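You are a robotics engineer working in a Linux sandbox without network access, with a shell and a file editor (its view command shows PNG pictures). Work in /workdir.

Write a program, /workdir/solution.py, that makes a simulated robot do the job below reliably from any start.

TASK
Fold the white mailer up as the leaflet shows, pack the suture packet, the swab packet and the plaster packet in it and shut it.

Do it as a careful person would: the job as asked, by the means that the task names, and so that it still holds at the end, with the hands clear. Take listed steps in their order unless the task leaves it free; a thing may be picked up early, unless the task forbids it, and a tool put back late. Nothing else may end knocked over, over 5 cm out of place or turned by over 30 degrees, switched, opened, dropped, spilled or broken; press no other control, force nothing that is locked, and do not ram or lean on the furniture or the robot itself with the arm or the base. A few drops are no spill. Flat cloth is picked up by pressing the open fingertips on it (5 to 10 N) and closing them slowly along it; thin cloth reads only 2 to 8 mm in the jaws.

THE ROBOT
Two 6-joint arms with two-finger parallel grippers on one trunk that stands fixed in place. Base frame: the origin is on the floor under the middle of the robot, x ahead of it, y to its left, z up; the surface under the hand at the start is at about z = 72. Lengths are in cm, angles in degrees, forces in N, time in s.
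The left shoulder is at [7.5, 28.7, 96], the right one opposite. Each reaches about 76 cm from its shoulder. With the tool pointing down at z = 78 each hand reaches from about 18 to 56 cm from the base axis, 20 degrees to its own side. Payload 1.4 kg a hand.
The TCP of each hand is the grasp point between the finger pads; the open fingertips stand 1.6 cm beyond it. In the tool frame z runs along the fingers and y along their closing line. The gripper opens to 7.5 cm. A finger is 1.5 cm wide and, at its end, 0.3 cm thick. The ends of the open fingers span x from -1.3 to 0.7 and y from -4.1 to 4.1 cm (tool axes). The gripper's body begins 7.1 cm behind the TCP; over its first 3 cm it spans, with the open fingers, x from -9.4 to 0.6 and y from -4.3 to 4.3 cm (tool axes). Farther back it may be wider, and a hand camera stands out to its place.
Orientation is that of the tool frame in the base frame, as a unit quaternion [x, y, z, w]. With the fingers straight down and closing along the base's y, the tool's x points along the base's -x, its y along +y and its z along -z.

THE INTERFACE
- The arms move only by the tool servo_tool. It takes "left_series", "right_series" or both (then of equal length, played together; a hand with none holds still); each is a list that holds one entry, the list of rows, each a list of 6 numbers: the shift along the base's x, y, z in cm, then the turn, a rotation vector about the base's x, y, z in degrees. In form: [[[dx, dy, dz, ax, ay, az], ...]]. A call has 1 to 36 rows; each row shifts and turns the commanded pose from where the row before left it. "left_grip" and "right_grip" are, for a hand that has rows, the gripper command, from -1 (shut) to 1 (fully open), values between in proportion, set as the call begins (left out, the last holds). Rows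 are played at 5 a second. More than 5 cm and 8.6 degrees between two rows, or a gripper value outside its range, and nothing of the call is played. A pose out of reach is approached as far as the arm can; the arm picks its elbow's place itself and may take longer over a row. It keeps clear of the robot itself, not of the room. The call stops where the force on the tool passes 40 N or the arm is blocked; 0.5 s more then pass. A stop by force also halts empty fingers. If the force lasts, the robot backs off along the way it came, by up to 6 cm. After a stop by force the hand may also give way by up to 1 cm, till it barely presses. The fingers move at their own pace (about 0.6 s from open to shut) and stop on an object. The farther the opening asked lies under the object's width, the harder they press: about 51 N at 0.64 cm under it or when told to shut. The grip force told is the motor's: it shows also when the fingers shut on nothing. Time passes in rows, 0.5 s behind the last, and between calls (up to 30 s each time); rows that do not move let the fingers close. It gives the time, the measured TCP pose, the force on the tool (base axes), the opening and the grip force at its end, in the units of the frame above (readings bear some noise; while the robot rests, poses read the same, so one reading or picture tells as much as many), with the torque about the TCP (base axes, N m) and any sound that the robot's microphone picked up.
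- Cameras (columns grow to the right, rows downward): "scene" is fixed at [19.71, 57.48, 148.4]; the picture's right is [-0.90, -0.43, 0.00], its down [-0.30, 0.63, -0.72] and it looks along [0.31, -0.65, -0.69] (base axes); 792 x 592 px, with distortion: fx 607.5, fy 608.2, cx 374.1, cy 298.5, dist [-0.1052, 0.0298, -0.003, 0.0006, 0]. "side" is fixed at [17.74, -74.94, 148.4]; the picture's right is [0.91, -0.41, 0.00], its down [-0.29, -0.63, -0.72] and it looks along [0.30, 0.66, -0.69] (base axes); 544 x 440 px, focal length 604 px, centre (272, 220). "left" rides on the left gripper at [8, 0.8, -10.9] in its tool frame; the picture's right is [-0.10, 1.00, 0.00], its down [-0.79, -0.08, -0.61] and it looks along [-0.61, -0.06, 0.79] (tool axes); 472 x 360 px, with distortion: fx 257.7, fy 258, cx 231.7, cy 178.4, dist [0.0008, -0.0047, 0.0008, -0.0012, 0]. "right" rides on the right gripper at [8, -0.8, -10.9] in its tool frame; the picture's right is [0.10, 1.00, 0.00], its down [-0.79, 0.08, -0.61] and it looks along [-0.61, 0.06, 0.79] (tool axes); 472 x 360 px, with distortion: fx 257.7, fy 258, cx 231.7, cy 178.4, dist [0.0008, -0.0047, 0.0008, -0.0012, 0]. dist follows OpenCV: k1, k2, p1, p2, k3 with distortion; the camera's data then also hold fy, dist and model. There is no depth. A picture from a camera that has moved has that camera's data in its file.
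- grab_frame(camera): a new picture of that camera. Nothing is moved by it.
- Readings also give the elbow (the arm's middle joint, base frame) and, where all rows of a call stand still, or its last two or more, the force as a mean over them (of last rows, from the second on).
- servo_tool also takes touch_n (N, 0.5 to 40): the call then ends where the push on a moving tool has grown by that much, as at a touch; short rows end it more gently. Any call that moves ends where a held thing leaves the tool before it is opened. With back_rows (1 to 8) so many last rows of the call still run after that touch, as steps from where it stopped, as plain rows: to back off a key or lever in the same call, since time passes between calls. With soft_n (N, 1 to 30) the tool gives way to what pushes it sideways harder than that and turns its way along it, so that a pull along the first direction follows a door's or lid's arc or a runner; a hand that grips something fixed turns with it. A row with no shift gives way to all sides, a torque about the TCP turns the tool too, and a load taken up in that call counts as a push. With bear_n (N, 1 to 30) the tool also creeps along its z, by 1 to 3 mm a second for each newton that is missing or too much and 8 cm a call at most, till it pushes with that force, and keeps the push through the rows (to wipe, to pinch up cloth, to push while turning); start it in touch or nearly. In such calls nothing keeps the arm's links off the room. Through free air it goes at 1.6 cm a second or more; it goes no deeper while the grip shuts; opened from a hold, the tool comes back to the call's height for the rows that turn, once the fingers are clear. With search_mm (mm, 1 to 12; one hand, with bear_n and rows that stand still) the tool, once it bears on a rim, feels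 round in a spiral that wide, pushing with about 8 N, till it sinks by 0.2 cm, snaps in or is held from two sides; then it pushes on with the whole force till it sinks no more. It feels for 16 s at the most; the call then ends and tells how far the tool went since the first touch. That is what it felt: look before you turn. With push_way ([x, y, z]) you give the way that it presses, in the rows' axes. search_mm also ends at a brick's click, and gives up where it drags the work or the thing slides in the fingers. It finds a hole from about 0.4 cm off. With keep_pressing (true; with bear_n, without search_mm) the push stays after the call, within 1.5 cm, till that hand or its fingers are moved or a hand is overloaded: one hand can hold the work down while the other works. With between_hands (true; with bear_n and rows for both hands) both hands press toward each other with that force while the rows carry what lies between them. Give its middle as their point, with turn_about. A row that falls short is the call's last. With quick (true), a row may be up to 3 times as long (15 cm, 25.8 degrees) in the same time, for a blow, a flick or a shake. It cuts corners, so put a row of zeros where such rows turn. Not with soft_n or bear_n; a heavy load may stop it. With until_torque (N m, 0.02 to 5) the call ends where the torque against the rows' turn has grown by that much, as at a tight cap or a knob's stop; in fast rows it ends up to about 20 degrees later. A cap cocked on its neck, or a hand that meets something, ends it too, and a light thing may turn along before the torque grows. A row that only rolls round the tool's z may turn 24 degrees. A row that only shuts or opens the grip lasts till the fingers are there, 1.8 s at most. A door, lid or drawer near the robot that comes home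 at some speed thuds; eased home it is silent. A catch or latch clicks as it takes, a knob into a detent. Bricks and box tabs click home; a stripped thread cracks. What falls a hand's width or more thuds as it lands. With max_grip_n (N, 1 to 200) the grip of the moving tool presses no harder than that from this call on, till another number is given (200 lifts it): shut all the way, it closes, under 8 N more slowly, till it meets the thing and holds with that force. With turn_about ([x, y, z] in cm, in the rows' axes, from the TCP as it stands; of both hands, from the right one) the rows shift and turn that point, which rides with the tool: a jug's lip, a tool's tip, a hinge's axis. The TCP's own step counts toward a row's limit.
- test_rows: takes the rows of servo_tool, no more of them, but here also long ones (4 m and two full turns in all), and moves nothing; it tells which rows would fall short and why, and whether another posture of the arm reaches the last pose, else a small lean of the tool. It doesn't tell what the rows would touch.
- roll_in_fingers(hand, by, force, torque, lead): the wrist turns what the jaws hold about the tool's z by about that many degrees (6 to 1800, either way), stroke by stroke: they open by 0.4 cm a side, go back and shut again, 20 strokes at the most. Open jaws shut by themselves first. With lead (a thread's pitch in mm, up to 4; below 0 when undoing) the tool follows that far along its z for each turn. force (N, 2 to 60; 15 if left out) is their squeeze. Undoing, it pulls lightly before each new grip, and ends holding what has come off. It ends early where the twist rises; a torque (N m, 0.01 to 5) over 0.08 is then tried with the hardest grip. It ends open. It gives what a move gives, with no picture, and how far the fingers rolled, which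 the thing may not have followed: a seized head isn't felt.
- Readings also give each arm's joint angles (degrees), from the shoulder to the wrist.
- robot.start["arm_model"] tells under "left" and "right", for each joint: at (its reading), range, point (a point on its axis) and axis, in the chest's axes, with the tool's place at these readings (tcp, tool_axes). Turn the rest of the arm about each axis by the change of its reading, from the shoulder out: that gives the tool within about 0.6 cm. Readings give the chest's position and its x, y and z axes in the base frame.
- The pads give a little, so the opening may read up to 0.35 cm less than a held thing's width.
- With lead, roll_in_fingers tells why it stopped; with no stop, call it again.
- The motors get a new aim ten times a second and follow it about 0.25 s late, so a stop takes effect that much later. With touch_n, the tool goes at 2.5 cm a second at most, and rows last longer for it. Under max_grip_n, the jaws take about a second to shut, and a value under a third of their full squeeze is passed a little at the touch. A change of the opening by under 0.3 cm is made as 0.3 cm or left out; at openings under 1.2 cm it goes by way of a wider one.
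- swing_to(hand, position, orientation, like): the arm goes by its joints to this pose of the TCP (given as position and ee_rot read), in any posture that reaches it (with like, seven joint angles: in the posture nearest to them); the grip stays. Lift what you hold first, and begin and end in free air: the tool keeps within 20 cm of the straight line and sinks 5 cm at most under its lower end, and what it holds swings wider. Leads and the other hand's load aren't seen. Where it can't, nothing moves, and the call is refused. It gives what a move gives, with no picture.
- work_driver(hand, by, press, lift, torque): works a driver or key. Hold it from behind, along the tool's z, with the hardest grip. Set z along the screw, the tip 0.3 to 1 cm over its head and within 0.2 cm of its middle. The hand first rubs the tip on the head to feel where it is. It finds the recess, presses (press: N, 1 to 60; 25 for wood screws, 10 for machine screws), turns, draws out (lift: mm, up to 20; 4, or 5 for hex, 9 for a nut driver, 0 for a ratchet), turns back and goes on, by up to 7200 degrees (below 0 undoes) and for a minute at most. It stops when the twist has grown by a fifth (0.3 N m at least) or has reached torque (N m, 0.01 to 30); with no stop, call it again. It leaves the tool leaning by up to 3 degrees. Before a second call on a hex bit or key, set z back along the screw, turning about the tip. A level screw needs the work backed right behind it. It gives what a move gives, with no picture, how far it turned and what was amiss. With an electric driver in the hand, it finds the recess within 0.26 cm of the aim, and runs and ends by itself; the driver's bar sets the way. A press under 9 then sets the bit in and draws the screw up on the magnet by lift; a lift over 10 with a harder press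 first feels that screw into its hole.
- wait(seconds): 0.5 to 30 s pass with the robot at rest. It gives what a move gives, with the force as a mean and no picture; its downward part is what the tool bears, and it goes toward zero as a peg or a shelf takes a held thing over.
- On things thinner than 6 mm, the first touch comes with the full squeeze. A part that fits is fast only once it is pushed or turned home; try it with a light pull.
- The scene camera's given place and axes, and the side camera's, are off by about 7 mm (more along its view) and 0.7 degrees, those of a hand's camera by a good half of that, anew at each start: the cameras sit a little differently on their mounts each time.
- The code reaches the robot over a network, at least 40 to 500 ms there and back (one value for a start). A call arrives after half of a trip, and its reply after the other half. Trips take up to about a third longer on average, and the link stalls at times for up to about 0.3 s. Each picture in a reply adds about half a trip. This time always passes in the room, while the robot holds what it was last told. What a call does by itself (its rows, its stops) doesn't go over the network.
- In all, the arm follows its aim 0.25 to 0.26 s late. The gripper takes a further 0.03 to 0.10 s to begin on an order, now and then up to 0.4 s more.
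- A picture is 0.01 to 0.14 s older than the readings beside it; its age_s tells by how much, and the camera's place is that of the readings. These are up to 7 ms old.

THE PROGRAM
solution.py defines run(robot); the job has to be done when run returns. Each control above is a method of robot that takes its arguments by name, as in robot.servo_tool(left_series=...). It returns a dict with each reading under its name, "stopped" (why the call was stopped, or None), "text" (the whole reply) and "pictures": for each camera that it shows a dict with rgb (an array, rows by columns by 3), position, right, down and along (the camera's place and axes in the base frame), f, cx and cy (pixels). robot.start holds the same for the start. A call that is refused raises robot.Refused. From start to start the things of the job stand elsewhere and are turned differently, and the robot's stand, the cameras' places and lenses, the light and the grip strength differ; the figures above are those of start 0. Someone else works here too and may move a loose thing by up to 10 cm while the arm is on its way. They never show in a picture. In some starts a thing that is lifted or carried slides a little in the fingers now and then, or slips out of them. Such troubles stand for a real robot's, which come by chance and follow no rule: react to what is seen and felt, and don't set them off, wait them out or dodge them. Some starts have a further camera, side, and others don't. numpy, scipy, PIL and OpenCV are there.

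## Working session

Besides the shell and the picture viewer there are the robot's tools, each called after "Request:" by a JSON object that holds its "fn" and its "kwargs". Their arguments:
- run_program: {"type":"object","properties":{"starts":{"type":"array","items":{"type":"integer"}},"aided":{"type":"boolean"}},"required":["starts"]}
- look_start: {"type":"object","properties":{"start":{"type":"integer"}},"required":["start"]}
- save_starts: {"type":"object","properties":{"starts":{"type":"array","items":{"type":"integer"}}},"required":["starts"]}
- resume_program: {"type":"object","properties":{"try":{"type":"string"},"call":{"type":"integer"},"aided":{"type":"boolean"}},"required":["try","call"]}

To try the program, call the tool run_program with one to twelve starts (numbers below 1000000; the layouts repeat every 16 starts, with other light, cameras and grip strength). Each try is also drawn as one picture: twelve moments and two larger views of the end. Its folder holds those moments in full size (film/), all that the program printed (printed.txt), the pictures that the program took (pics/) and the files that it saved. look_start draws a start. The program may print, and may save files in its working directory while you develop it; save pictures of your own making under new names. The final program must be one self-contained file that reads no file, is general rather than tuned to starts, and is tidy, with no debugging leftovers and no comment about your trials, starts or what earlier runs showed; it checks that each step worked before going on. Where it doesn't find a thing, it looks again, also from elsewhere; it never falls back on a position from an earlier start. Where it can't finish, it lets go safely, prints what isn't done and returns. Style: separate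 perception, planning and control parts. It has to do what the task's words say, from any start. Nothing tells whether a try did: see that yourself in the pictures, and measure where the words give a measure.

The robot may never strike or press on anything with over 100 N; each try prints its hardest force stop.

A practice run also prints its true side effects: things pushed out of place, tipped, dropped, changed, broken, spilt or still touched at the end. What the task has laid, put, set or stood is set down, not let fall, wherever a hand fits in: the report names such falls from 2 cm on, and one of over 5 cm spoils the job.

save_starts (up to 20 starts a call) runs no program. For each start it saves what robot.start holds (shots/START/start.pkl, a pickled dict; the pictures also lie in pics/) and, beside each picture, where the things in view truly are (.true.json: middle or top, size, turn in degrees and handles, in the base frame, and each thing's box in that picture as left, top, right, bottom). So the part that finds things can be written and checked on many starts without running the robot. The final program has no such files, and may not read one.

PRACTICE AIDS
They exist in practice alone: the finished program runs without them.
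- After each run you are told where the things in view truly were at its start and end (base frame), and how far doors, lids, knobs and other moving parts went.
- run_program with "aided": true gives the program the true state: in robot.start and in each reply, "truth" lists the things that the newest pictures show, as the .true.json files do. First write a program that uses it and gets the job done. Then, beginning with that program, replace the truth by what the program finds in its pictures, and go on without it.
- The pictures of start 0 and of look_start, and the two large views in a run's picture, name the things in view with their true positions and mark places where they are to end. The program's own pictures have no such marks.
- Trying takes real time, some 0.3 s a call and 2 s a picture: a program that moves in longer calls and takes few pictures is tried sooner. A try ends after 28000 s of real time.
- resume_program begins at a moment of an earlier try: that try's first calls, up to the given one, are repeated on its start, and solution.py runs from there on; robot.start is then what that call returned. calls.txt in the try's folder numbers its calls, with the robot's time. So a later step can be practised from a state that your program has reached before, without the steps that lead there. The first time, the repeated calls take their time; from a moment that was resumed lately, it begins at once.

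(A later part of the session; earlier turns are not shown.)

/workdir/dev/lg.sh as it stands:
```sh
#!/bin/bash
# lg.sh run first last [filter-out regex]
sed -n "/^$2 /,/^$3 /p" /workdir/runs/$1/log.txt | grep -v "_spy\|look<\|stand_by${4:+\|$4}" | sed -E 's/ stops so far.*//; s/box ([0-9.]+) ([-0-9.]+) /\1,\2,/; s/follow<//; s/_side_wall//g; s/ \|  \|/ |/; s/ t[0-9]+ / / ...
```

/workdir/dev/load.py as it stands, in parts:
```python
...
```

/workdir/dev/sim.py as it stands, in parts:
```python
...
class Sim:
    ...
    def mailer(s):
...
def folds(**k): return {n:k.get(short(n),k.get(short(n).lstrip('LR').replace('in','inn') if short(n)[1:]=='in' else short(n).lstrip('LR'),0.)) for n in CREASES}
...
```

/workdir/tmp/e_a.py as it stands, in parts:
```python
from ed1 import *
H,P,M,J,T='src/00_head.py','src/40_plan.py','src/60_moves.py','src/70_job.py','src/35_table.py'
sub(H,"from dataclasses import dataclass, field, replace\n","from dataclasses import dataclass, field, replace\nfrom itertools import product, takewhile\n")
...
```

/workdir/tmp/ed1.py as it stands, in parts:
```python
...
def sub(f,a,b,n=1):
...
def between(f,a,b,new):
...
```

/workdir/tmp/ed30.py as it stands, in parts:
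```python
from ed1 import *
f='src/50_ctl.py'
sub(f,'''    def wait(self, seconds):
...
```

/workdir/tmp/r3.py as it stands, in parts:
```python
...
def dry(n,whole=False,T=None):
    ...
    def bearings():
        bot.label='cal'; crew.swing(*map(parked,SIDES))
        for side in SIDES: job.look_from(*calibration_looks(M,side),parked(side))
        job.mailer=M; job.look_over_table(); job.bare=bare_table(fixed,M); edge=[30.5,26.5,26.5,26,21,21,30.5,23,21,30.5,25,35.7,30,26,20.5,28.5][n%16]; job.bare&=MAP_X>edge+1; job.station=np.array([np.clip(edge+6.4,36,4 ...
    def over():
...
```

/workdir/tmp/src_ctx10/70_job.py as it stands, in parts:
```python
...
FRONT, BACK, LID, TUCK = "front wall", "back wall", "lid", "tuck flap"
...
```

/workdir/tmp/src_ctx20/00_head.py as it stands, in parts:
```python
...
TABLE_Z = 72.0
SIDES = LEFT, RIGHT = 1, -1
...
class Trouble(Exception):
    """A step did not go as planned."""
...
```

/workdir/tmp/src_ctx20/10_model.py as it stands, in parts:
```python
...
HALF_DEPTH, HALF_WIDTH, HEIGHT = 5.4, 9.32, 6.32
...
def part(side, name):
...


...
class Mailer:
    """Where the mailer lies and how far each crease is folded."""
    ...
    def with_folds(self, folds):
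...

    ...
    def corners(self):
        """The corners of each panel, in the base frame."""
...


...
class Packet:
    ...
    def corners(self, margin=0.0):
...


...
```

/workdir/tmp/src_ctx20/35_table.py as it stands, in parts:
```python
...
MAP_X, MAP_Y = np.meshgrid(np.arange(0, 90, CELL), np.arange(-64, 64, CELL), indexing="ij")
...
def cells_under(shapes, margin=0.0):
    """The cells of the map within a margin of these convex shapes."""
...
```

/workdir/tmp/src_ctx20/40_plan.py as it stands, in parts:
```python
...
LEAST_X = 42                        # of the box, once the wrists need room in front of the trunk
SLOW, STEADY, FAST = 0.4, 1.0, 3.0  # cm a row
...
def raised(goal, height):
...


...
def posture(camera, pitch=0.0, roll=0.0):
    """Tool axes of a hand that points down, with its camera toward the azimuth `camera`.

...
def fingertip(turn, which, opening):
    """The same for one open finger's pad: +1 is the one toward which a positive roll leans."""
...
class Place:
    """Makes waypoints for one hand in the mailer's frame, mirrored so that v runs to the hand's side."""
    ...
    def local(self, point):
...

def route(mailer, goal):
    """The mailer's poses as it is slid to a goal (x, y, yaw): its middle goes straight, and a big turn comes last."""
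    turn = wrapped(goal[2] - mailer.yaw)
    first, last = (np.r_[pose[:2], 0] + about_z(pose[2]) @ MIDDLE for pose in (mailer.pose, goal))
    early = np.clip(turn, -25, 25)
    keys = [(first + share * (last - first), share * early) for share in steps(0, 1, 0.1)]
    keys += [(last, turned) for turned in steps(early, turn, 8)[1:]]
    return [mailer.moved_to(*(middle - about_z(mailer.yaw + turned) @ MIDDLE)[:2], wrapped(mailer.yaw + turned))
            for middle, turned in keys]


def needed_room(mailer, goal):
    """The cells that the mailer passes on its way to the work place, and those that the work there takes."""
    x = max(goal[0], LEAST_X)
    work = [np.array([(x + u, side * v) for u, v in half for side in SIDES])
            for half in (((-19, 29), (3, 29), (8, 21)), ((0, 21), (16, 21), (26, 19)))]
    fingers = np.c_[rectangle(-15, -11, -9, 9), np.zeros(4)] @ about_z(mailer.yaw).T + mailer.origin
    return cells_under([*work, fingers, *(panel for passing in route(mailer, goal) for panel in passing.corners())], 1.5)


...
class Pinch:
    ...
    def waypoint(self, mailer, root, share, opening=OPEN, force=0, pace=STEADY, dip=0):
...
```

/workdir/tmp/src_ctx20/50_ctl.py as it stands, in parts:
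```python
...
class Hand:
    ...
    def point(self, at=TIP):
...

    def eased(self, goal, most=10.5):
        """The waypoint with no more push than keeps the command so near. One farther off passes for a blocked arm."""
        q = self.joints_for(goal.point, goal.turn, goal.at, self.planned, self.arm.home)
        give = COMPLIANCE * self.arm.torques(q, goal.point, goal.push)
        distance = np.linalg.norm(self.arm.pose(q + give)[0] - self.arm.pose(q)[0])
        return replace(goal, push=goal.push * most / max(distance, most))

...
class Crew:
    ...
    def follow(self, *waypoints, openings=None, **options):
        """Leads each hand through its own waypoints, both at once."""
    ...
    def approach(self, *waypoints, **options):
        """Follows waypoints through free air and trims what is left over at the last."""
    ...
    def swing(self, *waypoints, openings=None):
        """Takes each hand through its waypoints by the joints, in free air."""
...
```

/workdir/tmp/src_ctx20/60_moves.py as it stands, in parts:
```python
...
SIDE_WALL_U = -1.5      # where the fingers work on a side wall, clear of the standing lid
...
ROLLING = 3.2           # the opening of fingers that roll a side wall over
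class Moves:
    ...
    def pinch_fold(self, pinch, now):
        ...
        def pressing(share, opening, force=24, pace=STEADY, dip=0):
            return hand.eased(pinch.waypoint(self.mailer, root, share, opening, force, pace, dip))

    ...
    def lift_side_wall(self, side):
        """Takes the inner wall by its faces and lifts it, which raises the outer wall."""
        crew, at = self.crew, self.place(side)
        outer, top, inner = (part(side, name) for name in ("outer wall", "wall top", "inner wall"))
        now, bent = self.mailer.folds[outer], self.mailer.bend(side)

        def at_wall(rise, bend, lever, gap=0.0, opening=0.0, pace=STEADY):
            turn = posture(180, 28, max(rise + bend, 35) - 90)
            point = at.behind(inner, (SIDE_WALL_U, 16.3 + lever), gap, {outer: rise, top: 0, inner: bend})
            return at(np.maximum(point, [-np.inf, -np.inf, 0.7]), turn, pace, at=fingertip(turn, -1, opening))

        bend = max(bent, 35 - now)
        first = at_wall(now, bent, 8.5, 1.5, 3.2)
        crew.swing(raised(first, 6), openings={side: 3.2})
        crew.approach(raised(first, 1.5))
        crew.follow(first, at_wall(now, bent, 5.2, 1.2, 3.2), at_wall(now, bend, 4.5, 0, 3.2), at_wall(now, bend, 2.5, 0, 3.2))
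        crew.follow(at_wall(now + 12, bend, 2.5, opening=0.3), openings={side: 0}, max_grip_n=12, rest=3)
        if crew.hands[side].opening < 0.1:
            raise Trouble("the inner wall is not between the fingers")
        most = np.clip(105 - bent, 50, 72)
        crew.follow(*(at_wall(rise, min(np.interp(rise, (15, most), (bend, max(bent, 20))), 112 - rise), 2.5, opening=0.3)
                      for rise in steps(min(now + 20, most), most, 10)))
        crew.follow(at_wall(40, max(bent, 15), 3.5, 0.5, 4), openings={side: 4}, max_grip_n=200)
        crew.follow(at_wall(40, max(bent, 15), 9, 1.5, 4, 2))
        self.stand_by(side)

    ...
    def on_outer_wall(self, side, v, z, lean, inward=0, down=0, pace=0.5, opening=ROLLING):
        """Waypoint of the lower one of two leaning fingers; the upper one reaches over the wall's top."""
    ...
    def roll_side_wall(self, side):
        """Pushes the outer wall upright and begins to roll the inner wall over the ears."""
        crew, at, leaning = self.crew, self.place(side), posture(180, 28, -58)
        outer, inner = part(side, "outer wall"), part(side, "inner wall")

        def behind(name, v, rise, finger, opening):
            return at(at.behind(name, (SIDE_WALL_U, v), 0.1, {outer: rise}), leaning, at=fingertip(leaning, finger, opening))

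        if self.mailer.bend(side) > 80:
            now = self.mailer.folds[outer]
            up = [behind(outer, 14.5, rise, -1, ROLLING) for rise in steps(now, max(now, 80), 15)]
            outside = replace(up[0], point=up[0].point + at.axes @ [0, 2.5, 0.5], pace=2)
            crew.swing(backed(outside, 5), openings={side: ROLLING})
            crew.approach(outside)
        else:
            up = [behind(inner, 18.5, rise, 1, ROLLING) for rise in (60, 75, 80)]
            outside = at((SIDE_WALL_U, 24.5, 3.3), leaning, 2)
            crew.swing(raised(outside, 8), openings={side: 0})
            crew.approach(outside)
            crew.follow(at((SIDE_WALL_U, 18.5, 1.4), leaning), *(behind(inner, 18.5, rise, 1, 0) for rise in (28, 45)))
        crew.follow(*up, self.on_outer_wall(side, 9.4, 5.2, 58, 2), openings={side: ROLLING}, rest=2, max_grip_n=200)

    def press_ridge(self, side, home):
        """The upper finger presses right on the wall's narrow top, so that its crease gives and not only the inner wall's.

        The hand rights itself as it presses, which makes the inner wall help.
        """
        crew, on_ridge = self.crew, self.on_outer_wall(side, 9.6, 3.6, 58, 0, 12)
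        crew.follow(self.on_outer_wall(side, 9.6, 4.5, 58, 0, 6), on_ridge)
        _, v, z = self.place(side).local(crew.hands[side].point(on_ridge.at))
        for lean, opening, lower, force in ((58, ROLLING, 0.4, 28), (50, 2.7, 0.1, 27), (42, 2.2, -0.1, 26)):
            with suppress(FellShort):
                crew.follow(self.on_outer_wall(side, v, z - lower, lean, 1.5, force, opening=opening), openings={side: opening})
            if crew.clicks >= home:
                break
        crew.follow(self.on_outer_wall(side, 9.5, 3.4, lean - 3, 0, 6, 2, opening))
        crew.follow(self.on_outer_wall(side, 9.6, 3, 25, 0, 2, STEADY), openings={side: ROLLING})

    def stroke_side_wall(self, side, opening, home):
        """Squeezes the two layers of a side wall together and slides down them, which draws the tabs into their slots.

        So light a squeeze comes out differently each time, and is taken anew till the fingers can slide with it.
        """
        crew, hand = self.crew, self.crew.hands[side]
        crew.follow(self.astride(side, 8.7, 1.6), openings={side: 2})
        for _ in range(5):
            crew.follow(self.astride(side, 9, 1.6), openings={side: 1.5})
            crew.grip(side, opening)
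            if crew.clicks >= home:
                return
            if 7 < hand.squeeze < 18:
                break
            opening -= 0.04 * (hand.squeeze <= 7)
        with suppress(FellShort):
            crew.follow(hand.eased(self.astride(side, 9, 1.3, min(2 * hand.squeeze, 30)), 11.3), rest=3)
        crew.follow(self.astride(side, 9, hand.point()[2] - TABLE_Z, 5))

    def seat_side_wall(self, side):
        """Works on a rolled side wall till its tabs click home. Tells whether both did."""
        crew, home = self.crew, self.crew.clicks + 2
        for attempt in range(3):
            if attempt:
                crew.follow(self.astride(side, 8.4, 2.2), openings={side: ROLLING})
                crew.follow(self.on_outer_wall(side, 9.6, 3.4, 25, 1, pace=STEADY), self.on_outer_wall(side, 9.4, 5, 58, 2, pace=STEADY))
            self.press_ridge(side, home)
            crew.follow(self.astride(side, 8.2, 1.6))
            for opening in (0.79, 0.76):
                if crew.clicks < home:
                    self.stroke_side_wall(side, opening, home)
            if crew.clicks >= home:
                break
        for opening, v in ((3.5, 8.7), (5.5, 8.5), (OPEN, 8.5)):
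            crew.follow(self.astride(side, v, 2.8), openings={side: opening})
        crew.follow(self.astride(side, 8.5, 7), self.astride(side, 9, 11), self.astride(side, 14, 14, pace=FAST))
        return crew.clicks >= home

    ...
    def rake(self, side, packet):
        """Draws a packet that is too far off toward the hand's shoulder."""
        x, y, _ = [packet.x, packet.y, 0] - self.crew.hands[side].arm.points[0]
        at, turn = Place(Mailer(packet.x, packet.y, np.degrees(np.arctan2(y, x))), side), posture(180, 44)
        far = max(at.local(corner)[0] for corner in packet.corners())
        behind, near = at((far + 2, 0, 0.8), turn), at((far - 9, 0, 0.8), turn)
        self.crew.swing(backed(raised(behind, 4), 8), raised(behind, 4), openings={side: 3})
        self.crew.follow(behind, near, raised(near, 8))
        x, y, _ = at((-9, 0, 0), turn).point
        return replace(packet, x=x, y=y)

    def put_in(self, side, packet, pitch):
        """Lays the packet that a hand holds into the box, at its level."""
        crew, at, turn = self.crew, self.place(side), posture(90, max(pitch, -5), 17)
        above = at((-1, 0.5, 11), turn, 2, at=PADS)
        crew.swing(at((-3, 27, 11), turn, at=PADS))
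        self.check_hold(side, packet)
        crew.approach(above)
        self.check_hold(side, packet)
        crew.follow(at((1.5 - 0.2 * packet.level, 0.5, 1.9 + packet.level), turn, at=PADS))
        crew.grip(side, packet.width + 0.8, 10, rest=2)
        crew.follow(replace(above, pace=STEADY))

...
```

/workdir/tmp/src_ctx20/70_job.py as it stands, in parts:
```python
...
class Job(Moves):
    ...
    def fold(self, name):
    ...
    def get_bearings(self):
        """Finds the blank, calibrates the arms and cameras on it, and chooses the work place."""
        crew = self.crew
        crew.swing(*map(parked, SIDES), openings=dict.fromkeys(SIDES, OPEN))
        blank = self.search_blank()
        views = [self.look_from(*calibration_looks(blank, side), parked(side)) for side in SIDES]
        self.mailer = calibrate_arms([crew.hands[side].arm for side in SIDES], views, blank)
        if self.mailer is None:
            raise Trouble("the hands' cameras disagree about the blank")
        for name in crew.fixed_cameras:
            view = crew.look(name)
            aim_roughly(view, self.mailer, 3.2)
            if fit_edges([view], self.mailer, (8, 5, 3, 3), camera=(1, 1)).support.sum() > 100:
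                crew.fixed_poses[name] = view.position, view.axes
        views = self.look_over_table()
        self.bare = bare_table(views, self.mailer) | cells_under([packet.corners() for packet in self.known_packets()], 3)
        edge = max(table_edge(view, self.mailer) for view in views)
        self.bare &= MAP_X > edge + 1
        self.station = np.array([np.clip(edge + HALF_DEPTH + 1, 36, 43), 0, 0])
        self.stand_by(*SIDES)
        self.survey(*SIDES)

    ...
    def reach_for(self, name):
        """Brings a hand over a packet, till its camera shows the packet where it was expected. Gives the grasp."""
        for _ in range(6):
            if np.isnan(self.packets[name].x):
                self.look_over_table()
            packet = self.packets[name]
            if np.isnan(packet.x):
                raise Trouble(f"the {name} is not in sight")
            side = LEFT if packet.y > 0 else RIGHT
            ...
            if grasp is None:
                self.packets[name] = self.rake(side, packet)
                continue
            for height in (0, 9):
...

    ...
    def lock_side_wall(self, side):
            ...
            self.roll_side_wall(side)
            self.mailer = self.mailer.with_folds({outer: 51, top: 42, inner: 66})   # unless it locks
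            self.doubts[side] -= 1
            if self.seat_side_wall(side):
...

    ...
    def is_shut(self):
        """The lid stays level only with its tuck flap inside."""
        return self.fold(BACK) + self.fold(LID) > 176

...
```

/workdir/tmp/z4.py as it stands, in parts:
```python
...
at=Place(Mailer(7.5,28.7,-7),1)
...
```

```bash
cd /workdir; for f in runs/05[67]_start*/log.txt; do echo -n "${f:9:8} "; grep -m2 "follow<roll_side_wall" $f | sed -E 's/.*box [0-9.]+ [-0-9.]+ //; s/(L[a-z]+|lid|tuck)=[-0-9]+ ?//g; s/ +/ /g; s/op[0-9.]+//' | tr '\n' '#' | cut -c1-220; echo; done; cat src/33_track* | sed -n 60,149p
```

```text
start81/ 0 | Rbe=83 Rout=45 | r [-1.7 15.4 6.8] F[-2 -1 4] #0 | Rfe=90 Rbe=90 Rout=90 Rtop=14 Rin=40 | r [-1.7 9.5 5.5] F[ 4 -6 -5] #

start82/ 0 | Rfe=85 Rbe=82 Rout=45 | r [-1.6 15.6 6.8] F[-2 0 3] #0 | Rfe=90 Rbe=90 Rout=90 Rtop=14 Rin=41 | r [-1.7 9.7 5.3] F[ 4 -7 -5] #

start83/ 1 | Rfe=84 Rbe=82 Rout=45 | r [-1.7 15.6 6.8] F[-2 -1 2] #1 | Rfe=90 Rbe=90 Rout=90 Rtop=13 Rin=40 | r [-1.4 9.7 5.7] F[ 4 -7 -4]  g1#

start84/ 1 T3 | Rfe=81 Rout=33 Rtop=5 Rin=26 | r [-1.4 15.9 6.4] F[-2 -2 2] #1 | Rfe=90 Rbe=90 Rout=90 Rtop=23 Rin=39 | r [-1.4 9.4 5.7] F[ 3 -8 -5] #

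start85/ 
start86/ 1 | Rfe=85 Rbe=83 Rout=49 | r [-1.7 15. 7.2] F[-2 -1 3] #1 | Rfe=90 Rbe=90 Rout=90 Rtop=13 Rin=40 | r [-1.5 9.7 5.6] F[ 2 -5 -4] #

start87/ -1 T2 | Rfe=87 Rbe=84 Rout=42 | r [-1.7 15.1 6.9] F[-2 -1 4] #-1 | Rfe=90 Rbe=90 Rout=90 Rtop=21 Rin=39 | r [-1.3 9.5 5.6] F[ 3 -7 -4] #

start88/ -1 | Rfe=84 Rbe=84 Rout=46 | r [-1.4 15.1 6.8] F[-2 -1 4] #0 | Rfe=90 Rbe=90 Rout=90 Rtop=14 Rin=41 | r [-1.5 9.4 5.5] F[ 4 -8 -5]  g2#

start89/ 2 | Rfe=85 Rbe=84 Rout=48 | r [-1.6 14.9 6.8] F[-2 -1 2] #2 | Rfe=90 Rbe=90 Rout=90 Rtop=10 Rin=38 | r [-1.4 9.5 5.8] F[ 5 -11 -7]  g1#

start90/ -2 | Rfe=86 Rbe=84 Rout=43 Rin=24 | r [-1.2 15.5 7. ] F[-1 -2 3] #-2 | Rfe=90 Rbe=90 Rout=90 Rtop=15 Rin=42 | r [-1.3 9.6 5.4] F[ 4 -7 -5]  g1#

start92/ -2 | Rfe=85 Rout=44 | r [-1.6 15.4 6.9] F[-2 -1 3] #-2 | Rfe=90 Rbe=90 Rout=90 Rtop=15 Rin=42 | r [-1.5 9.6 5.6] F[ 3 -6 -5] #

start94/ 
start100 -1 T2 | Rfe=85 Rbe=86 Rout=44 | r [-1.4 15.1 7. ] F[-3 -2 3]  stops so far:3#-1 | Rfe=90 Rbe=90 Rout=90 Rtop=20 Rin=41 | r [-1.4 9.6 5.4] F[ 4 -8 -5]  stops so far:3#

start101 2 | back=87 Rout=6 Rtop=-1 Rin=25 | r [-3.2 17. 7. ] F[-2 -1 2] #2 | | r [-3.2 10.3 5.7] F[ 2 -2 -3] #

start102 0 T3 | back=88 Rfe=87 Rbe=83 Rout=40 | r [-1.6 15.4 7.1] F[-2 -2 4]  stops so far:1, the hardest at 40 N#0 | Rfe=90 Rbe=90 Rout=90 Rtop=17 Rin=41 | r [-1.4 9.5 5.7] F[ 3 -7 -5]  stops so far:1, the hardest at 40 N#

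start103 -2 | Rfe=88 Rbe=85 Rout=46 | r [-1.5 15.3 7. ] F[-2 -1 3] #-1 | Rfe=90 Rbe=90 Rout=90 Rtop=15 Rin=43 | r [-1.5 9.6 5.5] F[ 4 -9 -6] #

start104 -0 T3 | Rfe=85 Rbe=83 Rout=38 Rin=25 | r [-1.4 15.4 7. ] F[-2 -1 3] #-0 T2 | Rfe=90 Rbe=90 Rout=90 Rtop=19 Rin=39 | r [-1.3 9.3 5.8] F[ 3 -5 -5] #

start107 -3 | Rfe=88 Rbe=84 Rout=48 Rin=22 | r [-1.3 14.8 7.2] F[-1 -2 2] #-2 | Rfe=90 Rbe=90 Rout=90 Rtop=12 Rin=40 | r [-1.2 9.6 5.6] F[ 4 -9 -6]  g2#

start108 -2 | Rfe=87 Rbe=84 Rout=41 | r [-1.5 15.5 6.8] F[-3 -2 3] #-2 | Rfe=90 Rbe=90 Rout=90 Rtop=17 Rin=40 | r [-1.4 9.4 5.7] F[ 4 -6 -5] #

start109 -1 | Rbe=85 Rout=47 | r [-1.6 15.4 7. ] F[-2 -2 2] #0 | Rfe=90 Rbe=90 Rout=90 Rtop=10 Rin=41 | r [-1.6 9.7 5.7] F[ 3 -8 -6]  g1#

start110 -0 T5 | Rfe=84 Rout=28 Rtop=5 Rin=25 | r [-1.4 15.9 6.1] F[-2 -3 3] #4 T2 | Rfe=90 Rbe=90 Rout=90 Rtop=15 Rin=22 | r [-1.9 10.6 5.3] F[ 5 -11 -4] #

start111 0 T4 | Rfe=82 Rout=27 Rtop=9 Rin=35 | r [-1.7 16.1 6.7] F[-2 -3 3] #1 T2 | Rfe=90 Rbe=90 Rout=90 Rtop=16 | r [-1.5 9.6 5.8] F[ 4 -5 -5] #

start96/ -1 | Rfe=86 Rbe=85 Rout=42 | r [-1.5 15.3 6.8] F[-2 -2 4] #-1 | Rfe=90 Rbe=90 Rout=90 Rtop=14 Rin=42 | r [-1.6 9.4 5.6] F[ 3 -7 -5] #

start97/ -0 | Rbe=84 Rout=44 | r [-1.7 15.5 6.8] F[-1 -1 3] #-0 | Rfe=90 Rbe=90 Rout=90 Rtop=16 Rin=41 | r [-1.8 9.4 5.4] F[ 4 -6 -6] #

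    return mailer.folds[flap] + (mailer.folds[PANELS[flap].parent] if flap.endswith("inner wall") else 0)


def refolded(mailer, folds):
    for flap, fold in folds.items():
        top = {PANELS[flap].parent: 0.55 * max(fold - 25, 0)} if flap.endswith("inner wall") else {}
        mailer = mailer.with_folds({**top, flap: fold - sum(top.values())})
    fixed = mailer.fixed_folds()
    held = {wall: np.clip(mailer.folds[wall], 80, 92) for wall in (FRONT, BACK) if fixed}
    return mailer.with_folds({**fixed, **held})


def search_folds(evidence, mailer, flaps, likely, pull, reach=200, coarse=1):
    """The mailer with these flaps at the folds that are borne out best.

    Those of the likely mailers are favoured. A flap may well have sprung back from them, but hardly gone farther.
    """
    def choices(flap):
        most, step = next(limits for kind, limits in FOLD_RANGES.items() if flap.endswith(kind))
        now = whole_fold(mailer, flap)
        return steps(max(now - reach, -3), min(now + reach, most), coarse * step)

    def worth(folds):
        off, beyond = np.linalg.norm(expected - folds, axis=1).min(), (folds - expected.max(0)).max()
        doubt = pull * np.log1p((off / 8) ** 2) + np.interp(beyond, (10, 18), (0, 40))
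        return merit(evidence, refolded(mailer, dict(zip(flaps, folds)))) - doubt

    expected = np.array([[whole_fold(one, flap) for flap in flaps] for one in likely])
    return refolded(mailer, dict(zip(flaps, max([*expected, *product(*map(choices, flaps))], key=worth))))


def search_flap(evidence, mailer, flap, likely, pull):
    """The same for one flap over its whole range. An outer wall is searched together with its inner wall."""
    if not flap.endswith("outer wall"):
        return search_folds(evidence, mailer, [flap], likely, pull)
    pair = [flap, flap.replace("outer", "inner")]
    mailer = search_folds(evidence, mailer, pair, likely, pull, coarse=2.5)
    for each in pair:
        mailer = search_folds(evidence, mailer, [each], likely, pull, reach=12)
    return mailer


def fit_mailer(evidence, mailer, before, stirred):
    """Searches and fits the place and folds of a mailer that is roughly known."""
    def refined(mailer, spans):
        folds = [0 if name in mailer.fixed_folds() else 8 if name in stirred else 3 if mailer.folds[name] > 5 else 1
                 for name in CREASES]
        return fit_edges([seen.view for seen in evidence], mailer, spans, (0.5, 1.5), folds, (0.06, 0.12))

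    likely = [mailer, before]
    for flap in sorted(FLAPS, key=lambda flap: "outer" not in flap):
        if flap in stirred and ("outer" in flap or flap not in mailer.fixed_folds()):
            mailer = search_flap(evidence, mailer, flap, likely, 5)
    fit = refined(mailer, (4, 3))
    mailer = fit.mailer
    for flap in FLAPS if len(evidence) > 1 else ():
        own, carried = np.array(list(PANELS)) == flap, CARRIED[:, CREASES.index(flap)]
        found = min((fit.support[panels].sum() + 3) / (fit.expected[panels].sum() + 1) for panels in (own, carried))
        if flap not in mailer.fixed_folds():
            if found < 0.55:
                mailer = search_flap(evidence, mailer, flap, [mailer], 10)
            elif found < 0.85 and mailer.folds[flap] > 5:
                mailer = search_folds(evidence, mailer, [flap], [mailer], 8, reach=15)
        elif found < 0.4 and "outer" in flap:
            mailer = search_flap(evidence, mailer, flap, [mailer], 10)
    return refined(mailer, (3, 2))


def track_mailer(views, before, stirred):
    """Finds the mailer anew; `stirred` holds the likely folds of the creases that were worked on."""
    guess = before.with_folds({**{name: 0.0 for name, fold in before.folds.items() if fold < 4}, **stirred})
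    evidence, fits = [Evidence(view, 1.3) for view in views], []

    def beginnings():
        yield search_place(evidence, guess, (2.1, 6), (0.3, 1.5), stirred), stirred
        yield guess, stirred
        if len(views) > 1:
            rough, loose = [Evidence(view, 3) for view in views], [name for name in FLAPS if guess.folds[name] > 5]
            far = [search_place(rough, mailer, (13, 36), (0.7, 3)) for mailer in [guess] + [before] * bool(stirred)]
            if guess.folds["back wall"] < 20:
                far += [guess.moved_to(*find_blank(view).mailer.pose) for view in views]
            yield search_place(evidence, max(far, key=partial(merit, rough)), (0.9, 3), (0.3, 1)), [*stirred, *loose]
            yield search_place(evidence, fits[0].mailer, (0.9, 3), (0.3, 1)), [*stirred, *loose]

    for mailer, unsure in beginnings():
        fits.append(fit_mailer(evidence, mailer, before, unsure))
        fits.sort(key=lambda fit: -merit(evidence, fit.mailer))
        if fits[0].share > 0.7:
            break
    return fits[0]
```

```bash
cd /workdir; cat > tmp/eo3.py <<'E'
import re,glob,sys
for f in sorted(glob.glob('/workdir/runs/05[6-9]_start*/log.txt')+glob.glob('/workdir/runs/06*_start*/log.txt')):
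    if len(sys.argv)>1 and sys.argv[1] not in f: continue
    out=[]; k=0; sq=[]
    for l in open(f):
        if 'follow<press_ridge' in l:
            m=re.search(r'\| ([lr]) \[\s*(\S+)\s+(\S+)\s+([^\s\]]+)\s*\].*op(\S+)( g\d+)?',l); k+=1
            if k==1: out.append('|')
            if k<5: out.append(f'{float(m[4]):.1f}')
        elif 'press_ridge' not in l: k=0
        if 'grip<stroke' in l:
            m=re.search(r' g(\d+)',l); out.append('g'+(m[1] if m else '0'))
    print(f.split('/')[3][4:],' '.join(out)[:200])
E
python3 tmp/eo3.py; grep -n "STOP\|stopped\|TROUBLE" runs/057_start97/log.txt runs/057_start100/log.txt | cut -c1-260
```

```text
start81 | 3.8 2.8 3.4 3.8 g32 | 3.6 2.6 3.3 3.6 g19 g8
start82 | 3.6 2.8 3.6 3.7 g12 | 3.8 3.0 3.7 4.0 | 3.4 2.9 3.5 3.9 g35
start83 | 3.7 2.9 3.5 4.0 g31 g9 | 3.5 3.0 3.5 3.8 g46 g23 g17 g23 g17 | 3.3 2.8 3.5 3.7 g8 g21 g34 g10 | 3.1 2.5 3.3 3.5 g21 g34 g9 g33 g32 g33 g33 g33 | 3.2 2.8 3.1 2.2
start84 | 3.6 2.9 3.6 4.0 g37 g10 | 3.7 2.8 3.5 3.7 g20 g8
start85 
start86 | 3.8 3.2 3.9 4.2 g20 g6 g34 g10 g9 | 3.5 3.2 3.9 4.0 g35 g10 g35 g20 g35 g10 | 3.4 3.0 3.2 2.6 | 3.9 3.1 3.9 4.2 g27 g10
start87 | 3.4 2.9 3.7 4.0 g18 g8 | 3.6 2.8 3.3 3.6 g33
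start88 | 3.8 3.0 3.6 3.9 g20 g25 g8 | 3.7 2.9 3.4 3.6 g18 | 3.2 2.6 3.1 2.5
start89 | 3.8 2.9 3.5 3.8 g25 g8 | 3.7 2.8 3.4 3.7 g24 g32 g9
start90 | 3.8 2.9 3.5 3.8 g35 | 3.7 2.8 3.4 3.6 g22 g8
start92 | 4.0 3.4 4.0 4.8 g12 | 3.7 2.9 3.6 3.8 g25 g8
start94 
start100 | 3.5 2.8 3.6 3.9 g32 | 3.6 2.8 4.0 0.5 g9
start101 | 0.6 0.3 0.5 0.5 g0 g0 g0 g0 g0 g0 g0 g0 g0 g0 | 0.5 0.2 0.5 0.5 g0 g0 g0 g0 g0 g0 g0 g0 g0 g0 | 0.5 0.2 0.5 0.5 g0 g0 g0 g0 g0 g0 g0 g0 g0 g0 | 2.9 2.3 2.9 3.3 g0 g0 g0 g0 g0 g0 g0 g0 g0 g0 | 2.6 2.
start102 | 3.7 3.2 3.9 4.1 g9 | 3.8 3.0 3.7 4.0 g8
start103 | 3.9 3.0 3.5 3.9 g7 g36 g10 | 3.6 2.8 3.3 3.7 g24 g9
start104 | 3.7 2.9 3.6 4.0 g16 | 3.6 2.7 3.3 3.6 g31
start107 | 3.7 2.9 3.7 4.3 g31 g10 | 3.6 2.8 3.5 3.7 g18 g7
start108 | 3.8 3.1 3.7 4.0 g31 g9 | 3.7 2.9 3.6 3.9 g19 g7
start109 | 3.9 3.5 3.8 3.9 g27 g13 | 3.7 2.7 3.3 3.7 g14
start110 | 2.7 0.4 1.0 6.2 g0 g0 g0 g0 g0 g0 g0 g0 g0 g0 | 0.4 1.0 6.2 0.0 g0 g0 g0 g0 g0 g0 g0 g0 g0 g0 | 0.4 1.0 6.1 0.0 g0 g0 g0 g0 g0 g0 g0 g0 g0 g0 | 3.7 2.8 3.5 3.8 g24 g8 | 3.8 2.8 3.5 3.9 g29 g9
start111 | 3.5 3.0 3.8 4.0 g36 | 3.3 2.7 3.5 3.7 g35
start96 | 3.7 2.9 3.7 4.0 g24 g9 | 3.6 2.7 3.3 3.5 g20 g8
start97 | 3.8 2.9 3.5 3.8 g19 g6 g13 | 3.5 2.7 3.3 3.6 g17 | 3.2 2.7 3.4 3.4 g11
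runs/057_start97/log.txt:119:106 t259 follow<pinch_fold box 38.1 -18.7 8 | front=108 | r [-5.4 -5.5  1.1] F[ 0  0 -4] op3.0 stopped:stopped in row 4 (right hand): the held thing left the tool; the commanded pose is now the measured one
runs/057_start97/log.txt:378:335 t944 follow<stroke_side_wall box 41.7 -0.1 -2 | Lin=88 | l [-1.4  8.4  1.9] F[ 2  0 -3] op2.0 g5 stopped:stopped in row 2 (left hand): the held thing left the tool; the commanded pose is now the measured one
runs/057_start97/log.txt:382:339 t949 grip<stroke_side_wall box 41.7 -0.1 -2 | Ltop=71 Lin=109 | l [-1.4  8.9  1.9] F[ 0  0 -1] op0.9 g17 stopped:stopped in row 1 (right hand): the force on the tool passed its limit at 40 N (the readings are from after the sto
runs/057_start97/log.txt:389:345 TROUBLE stopped in row 1 (right hand): the force on the tool passed its limit at 40 N (the readings are from after the stop); the commanded pose is now the measured one
runs/057_start97/log.txt:410:364 t1007 follow<stroke_side_wall box 41.8 -0.1 -2 | Ltop=71 Lin=103 | l [-1.4  8.7  1.6] F[1 1 0] op1.4 g2 stopped:stopped in row 2 (left hand): the held thing left the tool; the commanded pose is now the measured one stops so far
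runs/057_start100/log.txt:124:109 t236 follow<pinch_fold box 42.2 -14.9 -175 | front=52 | r [-5.8 -5.2  1.5] F[3 0 0] op5.4 g2 stopped:stopped in row 15 (right hand): the arm was blocked (hand on something outside); the commanded pose is now the measured one s
runs/057_start100/log.txt:125:109 TROUBLE stopped in row 15 (right hand): the arm was blocked (hand on something outside); the commanded pose is now the measured one
runs/057_start100/log.txt:144:126 t279 follow<pinch_fold box 40.7 -15.0 -175 | front=69 | r [-5.6  5.7  1.2] F[ 0  0 -4] op5.3 g4 stopped:stopped in row 4 (right hand): the arm was blocked; the commanded pose is now the measured one stops so far:2
runs/057_start100/log.txt:145:126 TROUBLE stopped in row 4 (right hand): the arm was blocked; the commanded pose is now the measured one
runs/057_start100/log.txt:206:181 t410 follow<pinch_fold box 39.0 -14.7 -173 | front=91 | r [-5.4  5.6  1.5] F[ 1  0 -2] op4.4 g4 stopped:stopped in row 4 (right hand): the arm was blocked; the commanded pose is now the measured one stops so far:3
runs/057_start100/log.txt:207:181 TROUBLE stopped in row 4 (right hand): the arm was blocked; the commanded pose is now the measured one
runs/057_start100/log.txt:421:369 t932 follow<stroke_side_wall box 41.6 -0.0 -1 | Lbe=79 Lwing=-2 Rin=99 | r [-0.9  8.9  2. ] F[0 0 1] op1.5 stopped:stopped in row 2 (right hand): the held thing left the tool; the commanded pose is now the measured one heard:c
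runs/057_start100/log.txt:463:407 t1028 follow<press_ridge box 41.7 0.1 -2 | Lout=89 Ltop=94 | l [-1.4  9.3  4. ] F[ 1  0 -3] op2.9 g11 stopped:stopped in row 5 (left hand): the arm was blocked; the commanded pose is now the measured one stops so far:4
runs/057_start100/log.txt:469:413 t1039 follow<stroke_side_wall box 41.7 0.1 -2 | Ltop=77 Lin=93 | l [-2.   8.7  1.4] F[ 2  1 -4] op1.9 g4 stopped:stopped in row 2 (left hand): the held thing left the tool; the commanded pose is now the measured one stops so f
runs/057_start100/log.txt:472:416 t1043 follow<stroke_side_wall box 41.7 0.1 -2 | Ltop=71 Lin=103 | l [-1.9  9.   1.4] F[ 1  1 -2] op1.5 g4 stopped:stopped in row 2 (left hand): the held thing left the tool; the commanded pose is now the measured one stops so 
```

```bash
cd /workdir; W=170 dev/lg.sh 057_start100 404 418; W=170 dev/lg.sh 057_start97 336 348; W=150 dev/lg.sh 057_start100 100 130 'swing'
```

```text
404 roll 41.7,0.1,-2 | Lfe=90 Lbe=90 Lout=90 Ltop=10 Lin=38 | l [-1.7 9.7 5.6] F[5 -10 -7] op3.2 g2
405 press_ridge 41.7,0.1,-2 | Ltop=20 Lin=100 | l [-1.8 9.5 3.6] F[1 -1 -14] op3.3 g4
406 press_ridge 41.7,0.1,-2 | Lout=86 Ltop=76 Lin=57 | l [-2.6 9.3 2.8] F[-2 0 -23] op3.4 g10
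407 press_ridge 41.7,0.1,-2 | Lout=89 Ltop=94 | l [-1.4 9.3 4. ] F[1 0 -3] op2.9 g11 STOP 5 arm was blocked; the commanded pose is now the measured one
408 press_ridge 41.7,0.1,-2 | Lin=55 | r [-1.2 3.8 0.5] F[1 -1 -19] op0.0
409 press_ridge 41.7,0.1,-2 | Ltop=98 Lin=59 | l [-2.3 9.1 3.3] F[0 -5 -24] op2.4 g15
410 press_ridge 41.7,0.1,-2 | l [-1.6 9.6 3.6] F[3 -5 -10] op2.3 g10
411 press_ridge 41.7,0.1,-2 | Ltop=78 Lin=71 | l [-2.5 9.7 2.1] F[0 -2 2] op3.2 g1
412 seat 41.7,0.1,-2 | Ltop=82 Lin=76 | l [-2. 8.1 1.4] F[2 -4 -3] op3.2 g1
413 stroke 41.7,0.1,-2 | Ltop=77 Lin=93 | l [-2. 8.7 1.4] F[2 1 -4] op1.9 g4 STOP 2 held thing left the tool; the commanded pose is now the measured one
414 stroke 41.7,0.1,-2 | r [-1.2 3.7 0.5] F[1 -2 -18] op0.0
415 stroke 41.7,0.1,-2 | l [-1.9 8.8 1.4] F[-2 3 0] op1.9 g3
416 stroke 41.7,0.1,-2 | Ltop=71 Lin=103 | l [-1.9 9. 1.4] F[1 1 -2] op1.5 g4 STOP 2 held thing left the tool; the commanded pose is now the measured one
417 stroke 41.7,0.1,-2 | r [-1.2 3.7 0.5] F[2 -2 -19] op0.0
418 stroke 41.7,0.1,-2 | l [-1.9 9. 1.4] F[-2 3 1] op1.5 g4
336 stroke 41.7,-0.1,-2 | r [-1.1 3.5 0.5] F[1 -3 -18] op0.0
337 stroke 41.7,-0.1,-2 | l [-1.4 8.4 1.9] F[-1 3 -3] op2.0 g3
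338 stroke 41.7,-0.1,-2 | Ltop=74 Lin=98 | l [-1.3 8.6 1.9] F[-2 1 0] op1.6 g7
339 grip<stroke 41.7,-0.1,-2 | Ltop=71 Lin=109 | l [-1.4 8.9 1.9] F[0 0 -1] op0.9 g17 STOP 1 force on the tool passed its limit at 40 N (the readings are from after the s
340 back_off 41.7,-0.1,-2 | l [-1.3 9. 2. ] F[1 0 0] op3.4
341 back_off 41.7,-0.1,-2 | l [-3. 8.8 5.6] F[-4 1 2] op3.4
342 back_off 41.7,-0.1,-2 | l [-3. 8.8 14.3] F[1 -1 3] op3.4
344 unpin 41.7,-0.1,-2 | r [-1.1 3.6 12.4] F[1 0 2] op0.0
345 TROUBLE stopped in row 1 force on the tool passed its limit at 40 N (the readings are from after the stop); the commanded pose is now the measured one
103 SEEN 2v 0.6s 0.91/552 d -0.06 0.08 0.7 
103 MARK laying the mailer straight
106 approach 42.3,-14.9,-175 | r [-4.9 -5.5 1.9] F[-1 0 0] op7.5
107 pinch_fold 42.3,-14.9,-175 | r [-4.5 -5.4 -0. ] F[1 0 -26] op7.5
108 pinch_fold 42.3,-14.9,-175 | r [-4.4 -5.4 0. ] F[4 0 -21] op6.9 g11
109 pinch_fold 42.2,-14.9,-175 | front=52 | r [-5.8 -5.2 1.5] F[3 0 0] op5.4 g2 STOP 15 arm was blocked (hand on something outside); the commanded pos
109 TROUBLE stopped in row 15 arm was blocked (hand on something outside); the commanded pose is now the measured one
110 back_off 42.1,-14.9,-175 | front=23 | r [-7.5 -5.5 3.6] F[0 0 -1] op7.5
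111 back_off 41.3,-14.7,-176 | r [-4.2 -4.6 4.6] F[2 1 3] op7.5
112 back_off 41.3,-14.7,-176 | r [-4.5 -4.5 13.6] F[0 1 2] op7.5
116 SEEN 2v 0.7s 0.89/534 d -0.04 0.12 0.3 
116 MARK laying the mailer straight
119 approach 41.3,-14.7,-176 | r [-4.2 5.6 1.7] F[0 0 -1] op7.5
120 pinch_fold 41.3,-14.8,-176 | r [-3.8 5.5 0.1] F[-2 0 -27] op7.5
121 pinch_fold 41.3,-14.8,-176 | r [-3.7 5.5 0.1] F[4 -2 -22] op7.4 g11
122 pinch_fold 41.3,-14.8,-176 | front=34 | r [-3.7 5.3 0.1] F[3 -2 -22] op7.2 g10
123 pinch_fold 41.3,-14.8,-176 | front=45 | r [-3.8 5.3 0.1] F[3 -1 -20] op6.8 g8
124 pinch_fold 41.0,-14.8,-176 | front=54 | r [-4.4 5.4 0.2] F[2 -1 -17] op6.0 g4
125 pinch_fold 40.7,-14.9,-175 | front=60 | r [-5.1 5.4 0.4] F[3 -2 -15] op5.4 g11
126 pinch_fold 40.7,-15.0,-175 | front=69 | r [-5.6 5.7 1.2] F[0 0 -4] op5.3 g4 STOP 4 arm was blocked; the commanded pose is now the measured one
126 TROUBLE stopped in row 4 arm was blocked; the commanded pose is now the measured one
127 back_off 40.6,-14.9,-175 | front=33 | r [-7.7 6.2 3.3] F[1 0 -3] op7.5
128 back_off 40.3,-15.1,-174 | r [-4.3 4.6 4.8] F[2 -1 2] op7.5
129 back_off 40.3,-15.1,-174 | r [-4.5 4.8 13.6] F[1 2 2] op7.5
```

```bash
cd /workdir; cat > tmp/ed2.py <<'E'
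from ed1 import *
J,M,P,T='src/70_job.py','src/60_moves.py','src/40_plan.py','src/35_table.py'
sub(J,"self.fold(LID) > 176","self.fold(LID) > 172")
# side walls
between(M,"            up = [behind(inner, 18.5, rise, 1, ROLLING)","        crew.follow(*up, self.on_outer",
'''            up = [behind(inner, 18.5, rise, 1, ROLLING) for rise in (60, 75, 80)]
            outside = at((SIDE_WALL_U, 23.6, 1.2), posture(180, 28, -35))      # the front ear may hold the wall down flat
            crew.swing(raised(outside, 10), openings={side: 0})
            crew.approach(replace(raised(outside, 1.5), pace=2))
            crew.follow(outside, at((SIDE_WALL_U, 20.6, 1.1), posture(180, 28, -46)), at((SIDE_WALL_U, 18.2, 1.6), leaning),
                        *(behind(inner, 18.5, rise, 1, 0) for rise in (28, 45, 52)))
''')
sub(M,'''            return at(at.behind(name, (SIDE_WALL_U, v), 0.1, {outer: rise}), leaning, at=fingertip(leaning, finger, opening))
''','''            point = at.behind(name, (SIDE_WALL_U, v), 0.1, {outer: rise, inner: max(self.mailer.folds[inner], 20)})
            return at(point, leaning, at=fingertip(leaning, finger, opening))
''')
sub(M,'''        def at_wall(rise, bend, lever, gap=0.0, opening=0.0, pace=STEADY):
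            turn = posture(180, 28, max(rise + bend, 35) - 90)''','''        def at_wall(rise, bend, lever, gap=0.0, opening=0.0, pace=STEADY):
            turn = posture(180, 28, max(rise + bend, np.interp(lever, (4.5, 5.2, 8), (35, 45, 50))) - 90)''')
sub(M,"first = at_wall(now, bent, 8.5, 1.5, 3.2)","first = at_wall(now, bent, 8, 1.35, 3.2)")
sub(M,'''            if crew.clicks >= home:
                break
        crew.follow(self.on_outer_wall(side, 9.5, 3.4, lean - 3''','''            if crew.clicks >= home:
                break
            if crew.hands[side].point(on_ridge.at)[2] < TABLE_Z + 1.5:
                raise Trouble("the fingers have slipped off the side wall")
        crew.follow(self.on_outer_wall(side, 9.5, 3.4, lean - 3''')
sub(M,'''            opening -= 0.04 * (hand.squeeze <= 7)
''','''            opening -= 0.04 * (hand.squeeze <= 7)
        if hand.squeeze < 2 and hand.opening < 0.7:
            raise Trouble("the side wall is not between the fingers")
''')
sub(M,'''        crew, home = self.crew, self.crew.clicks + 2
''','''        crew, home = self.crew, self.crew.clicks + 2
        sprung_back = {part(side, "outer wall"): 51, part(side, "wall top"): 42, part(side, "inner wall"): 66}
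''')
sub(M,'''            self.press_ridge(side, home)
''','''            self.press_ridge(side, home)
            self.mailer = self.mailer.with_folds(sprung_back)
''')
sub(J,'''            self.mailer = self.mailer.with_folds({outer: 51, top: 42, inner: 66})   # unless it locks
''','')
sub(M,"return hand.eased(pinch.waypoint(self.mailer, root, share, opening, force, pace, dip))","return hand.eased(pinch.waypoint(self.mailer, root, share, opening, force, pace, dip), 10.5 - share)")
sub('src/50_ctl.py',"def eased(self, goal, most=10.5)","def eased(self, goal, most)")
# rake
between(M,"        at, turn = Place(Mailer(packet.x, packet.y, np.degrees(np.arctan2(y, x)))","    def put_in(",
'''        at, turn = Place(Mailer(packet.x, packet.y, np.degrees(np.arctan2(y, x))), side), posture(90, 0, 47)
        far = max(at.local(corner)[0] for corner in packet.corners())
        behind, near = at((min(far + 1.5, 69 - np.hypot(x, y)), 0, 0.8), turn), at((far - 10, 0, 0.8), turn)
        self.crew.swing(raised(near, 9), openings={side: 0})
        self.crew.approach(raised(behind, 3))
        self.crew.follow(behind, near, raised(near, 9))
        x, y, _ = at((-9, 0, 0), turn).point
        return replace(packet, x=x, y=y)

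''')
sub(J,'''                self.packets[name] = self.rake(side, packet)
''','''                self.packets[name] = replace(packet, x=np.nan)
                self.packets[name] = self.rake(side, packet)
''')
# work place
sub(J,"self.station = np.array([np.clip(edge + HALF_DEPTH + 1, 36, 43), 0, 0])","self.station = work_place(self.bare, self.mailer, edge)")
sub(P,'''def route(mailer, goal):''','''def work_place(bare, blank, edge):
    """The pose (x, y, yaw) for the work: on the table, and as clear of the things to both sides as the arms' reach allows."""
    beside = (MAP_X > max(edge + 2, LEAST_X - 9)) & (MAP_X < LEAST_X + 5) & ~bare & ~cells_under(blank.corners(), 4)
    taken = MAP_Y[0, beside.sum(0) >= 6]
    y = sum(-side * np.clip(35 - (side * taken[side * taken > 24]).min(initial=35), 0, 2) for side in SIDES)
    return np.array([np.clip(edge + HALF_DEPTH + 1, 36, 43), y, 0])


def route(mailer, goal):''')
sub(P,'''    x = max(goal[0], LEAST_X)
    work = [np.array([(x + u, side * v) for''','''    x, y = max(goal[0], LEAST_X), goal[1]
    work = [np.array([(x + u, y + side * v) for''')
E
PYTHONPATH=tmp python3 tmp/ed2.py && python3 build.py dev/e8.py; cat tmp/z4.py; cd tmp; sed -i 's/job.station=np.array(\[np.clip(edge+6.4,36,43),0,0\])/job.station=np.array([np.clip(edge+6.4,36,43),SY,0])/; s/^ideal()/ideal(); import os; SY=float(os.environ.get("SY",0))/' r3.py; python3 z1.py 3 | cut -c1-200
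```

```text
import sys; sys.path.insert(0,'/workdir/dev')
from kinbot import *
ideal(); bot=KinBot(3,False); arm=bot.arm['left']; print(arm.limits, arm.points[:2])
at=Place(Mailer(7.5,28.7,-7),1)
for name,t in (('p44',posture(180,44)),('r50',posture(90,0,50)),('r60',posture(90,0,60)),('r66',posture(90,0,66)),('r60b',posture(270,0,-60)),('up55',posture(0,-55)),('p13',posture(180,13)),('p25',posture(180,25)),('p40',posture(180,40))):
    o=[]
    for r in (50,56,60,63,66,69,72):
        g=at((r,0,.8),t,at=lowest(t)); q=arm.solve(g.point,g.turn,arm.home,g.at,arm.limits)
        if q is None: o.append(f'{r}:-'); continue
        bot.trace=[(0,'',{'left':q},{'left':0})]; A=geo.arm_parts(geo.KIN['left'],'left',q,0)
        o.append(f"{r}:e{q[2]:.0f},off{np.linalg.norm(rotvec_of(g.turn@arm.pose(q)[1].T)):.0f},T{arm.weight_torques(q)[1]:.1f}")
    print(name,*o,{k:round(v[:,2].min()-72,1) for k,v in A.items() if v[:,2].min()<76})
3 t1858 x42 drag1 pin1,5.5,90,20 slide1>0 slide1>0 p13 p13 p13 {} box 9 ()
below 3.5 
   take_packet<carrying x40 y-44.6 
   grip<grip x43 y-42.1 
   roll_side_wall<lock_side_wall x36 y-29.5 
   lift_side_wall<raise_side_wall x37 y-27.7 
   push_along<push x48 y-26.6
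below 7.5 
   take_packet<carrying x42 y-47.7 
   grip<grip x45 y-45.2 
   pack x43 y-41.2 
   unpin<holding x44 y-34.5 
   pin<pinned x42 y-34.5 
   swing<stand_by x42 y-34.5 
   swing<push_along x42 y-34.5 
   push_along<push x42 y-34.5 
   swing<pinch_fold x36 y-34.5 
   pinch_fold<raise_back_wall x36 y-34.5 
   roll_side_wall<lock_side_wall x39 y-33.3 
   lift_side_wall<raise_side_wall x37 y-32.6 
   pinch_fold<crease_inner_wall x35 y-26.1
below 12 
   take_packet<carrying x43 y-49.2 
   grip<grip x44 y-47.8 
   pack x44 y-44.0 
   swing<look_from x39 y-43.1 
   swing<put_in x43 y-41.2 
   roll_side_wall<lock_side_wall x36 y-37.4 
   push_along<push x50 y-36.0 
   lift_side_wall<raise_side_wall x36 y-35.8 
   unpin<holding x44 y-34.5 
   pin<pinned x42 y-34.5 
   swing<stand_by x42 y-34.5 
   swing<push_along x42 y-34.5 
   swing<pinch_fold x36 y-34.5 
   pinch_fold<raise_back_wall x36 y-34.5 
   swing<lift_side_wall x36 y-31.4 
   swing<roll_side_wall x30 y-30.2 
   swing<come_over_ears x42 y29.0 
   swing<pin x42 y29.0 
   pin<draw_walls_square x42 y29.0 
   let_go_of_ears<holding x42 y29.0 
   swing<let_go_of_ears x39 y28.6 
   draw_front_wall<draw_walls_square x38 y28.4 
   let_go_of_side_wall<holding x40 y-26.4 
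   put_in<pack x38 y-26.3 
   pinch_fold<crease_inner_wall x45 y-26.2 
   press_ridge<seat_side_wall x36 y-26.2
```

```bash
cd /workdir/tmp; sed -i 's/^for p in .*/for p in ((42,-2,0),(44.5,-2,0),(44.7,-6,9),(44.7,2,-9),(41,2,9),(41,-6,-9)): test(*p)/' h2.py; python3 h2.py 35 | cut -c1-330; (SY=-2 python3 r3.py 1 4 w | cut -c1-300) & (SY=-2 python3 r3.py 6 11 w | cut -c1-300); wait
```

```text
42 -2 0 let_go_of_lid1/l:j2=9 bend_tuck_flap1/l:j3=2 {}
44.5 -2 0 hold_lid1/l:j2=10 let_go_of_lid1/l:j2=2 bend_tuck_flap1/l:j3=3 {}
44.7 -6 9 hold_lid-1/r:j2=10,j3=2 push_along/r:j2=2,j3=2 stand_by1/r:j2=10,j3=2 let_go_of_lid-1/r:j2=10,j3=2 {}
44.7 2 -9 push_along/l:j2=2,j3=3 stand_by-1/l:j2=2,j3=3 hold_lid1/l:j2=2,j3=2 let_go_of_lid1/l:j2=2,j3=2 bend_tuck_flap1/l:j2=2,j3=2 {}
41 2 9 hold_lid-1/r:j3=3 let_go_of_lid-1/r:j2=11,j3=2 let_go_of_lid1/l:j2=2 bend_tuck_flap1/l:j3=2 {}
41 -6 -9 push_along/l:j2=2 stand_by-1/l:j2=2 hold_lid1/l:j2=2,j3=3 let_go_of_lid1/l:j2=2,j3=2 bend_tuck_flap1/l:j2=2,j3=4 {}
6 t1887 x42 p13 sut->48,32 p13 swa->58,32 pin-1,5.5,90,20 slide-1>0 slide1>0 p13 p13 p13 {('lock_side_wall', 'fb3', 'fa3'): 1.3, ('lock_side_wall', 'fb3', 'fa2'): 1.3, ('lock_side_wall', 'fb2', 'fa3'): 1.4, ('lock_side_wall', 'fb2', 'fa2'): 1.4} box 9 ()
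moving the swab packet aside: there is no free spot for the swab packet
moving the swab packet aside: there is no free spot for the swab packet
moving the swab packet aside: there is no free spot for the swab packet
moving the swab packet aside: there is no free spot for the swab packet
11 t186 x42 p13 sut->54,34 p13 p13 p13 p13 FAIL moving the swab packet aside {} box 9 ()
moving the suture packet aside: there is no free spot for the suture packet
moving the suture packet aside: there is no free spot for the suture packet
moving the suture packet aside: there is no free spot for the suture packet
moving the suture packet aside: there is no free spot for the suture packet
1 t165 x36 p25 p25 p25 p25 FAIL moving the suture packet aside {} box 9 ()
4 t1926 x42 p13 sut->59,34 p13 swa->60,26 drag-1 pin-1,-5.5,90,20 slide-1>0 slide1>0 p13 p25 p13 {('lock_side_wall', 'fb3', 'fa2'): 1.3, ('lock_side_wall', 'fb3', 'fa3'): 1.3, ('lock_side_wall', 'fb2', 'fa2'): 1.4, ('lock_side_wall', 'fb2', 'fa3'): 1.4} box 9 ()
```

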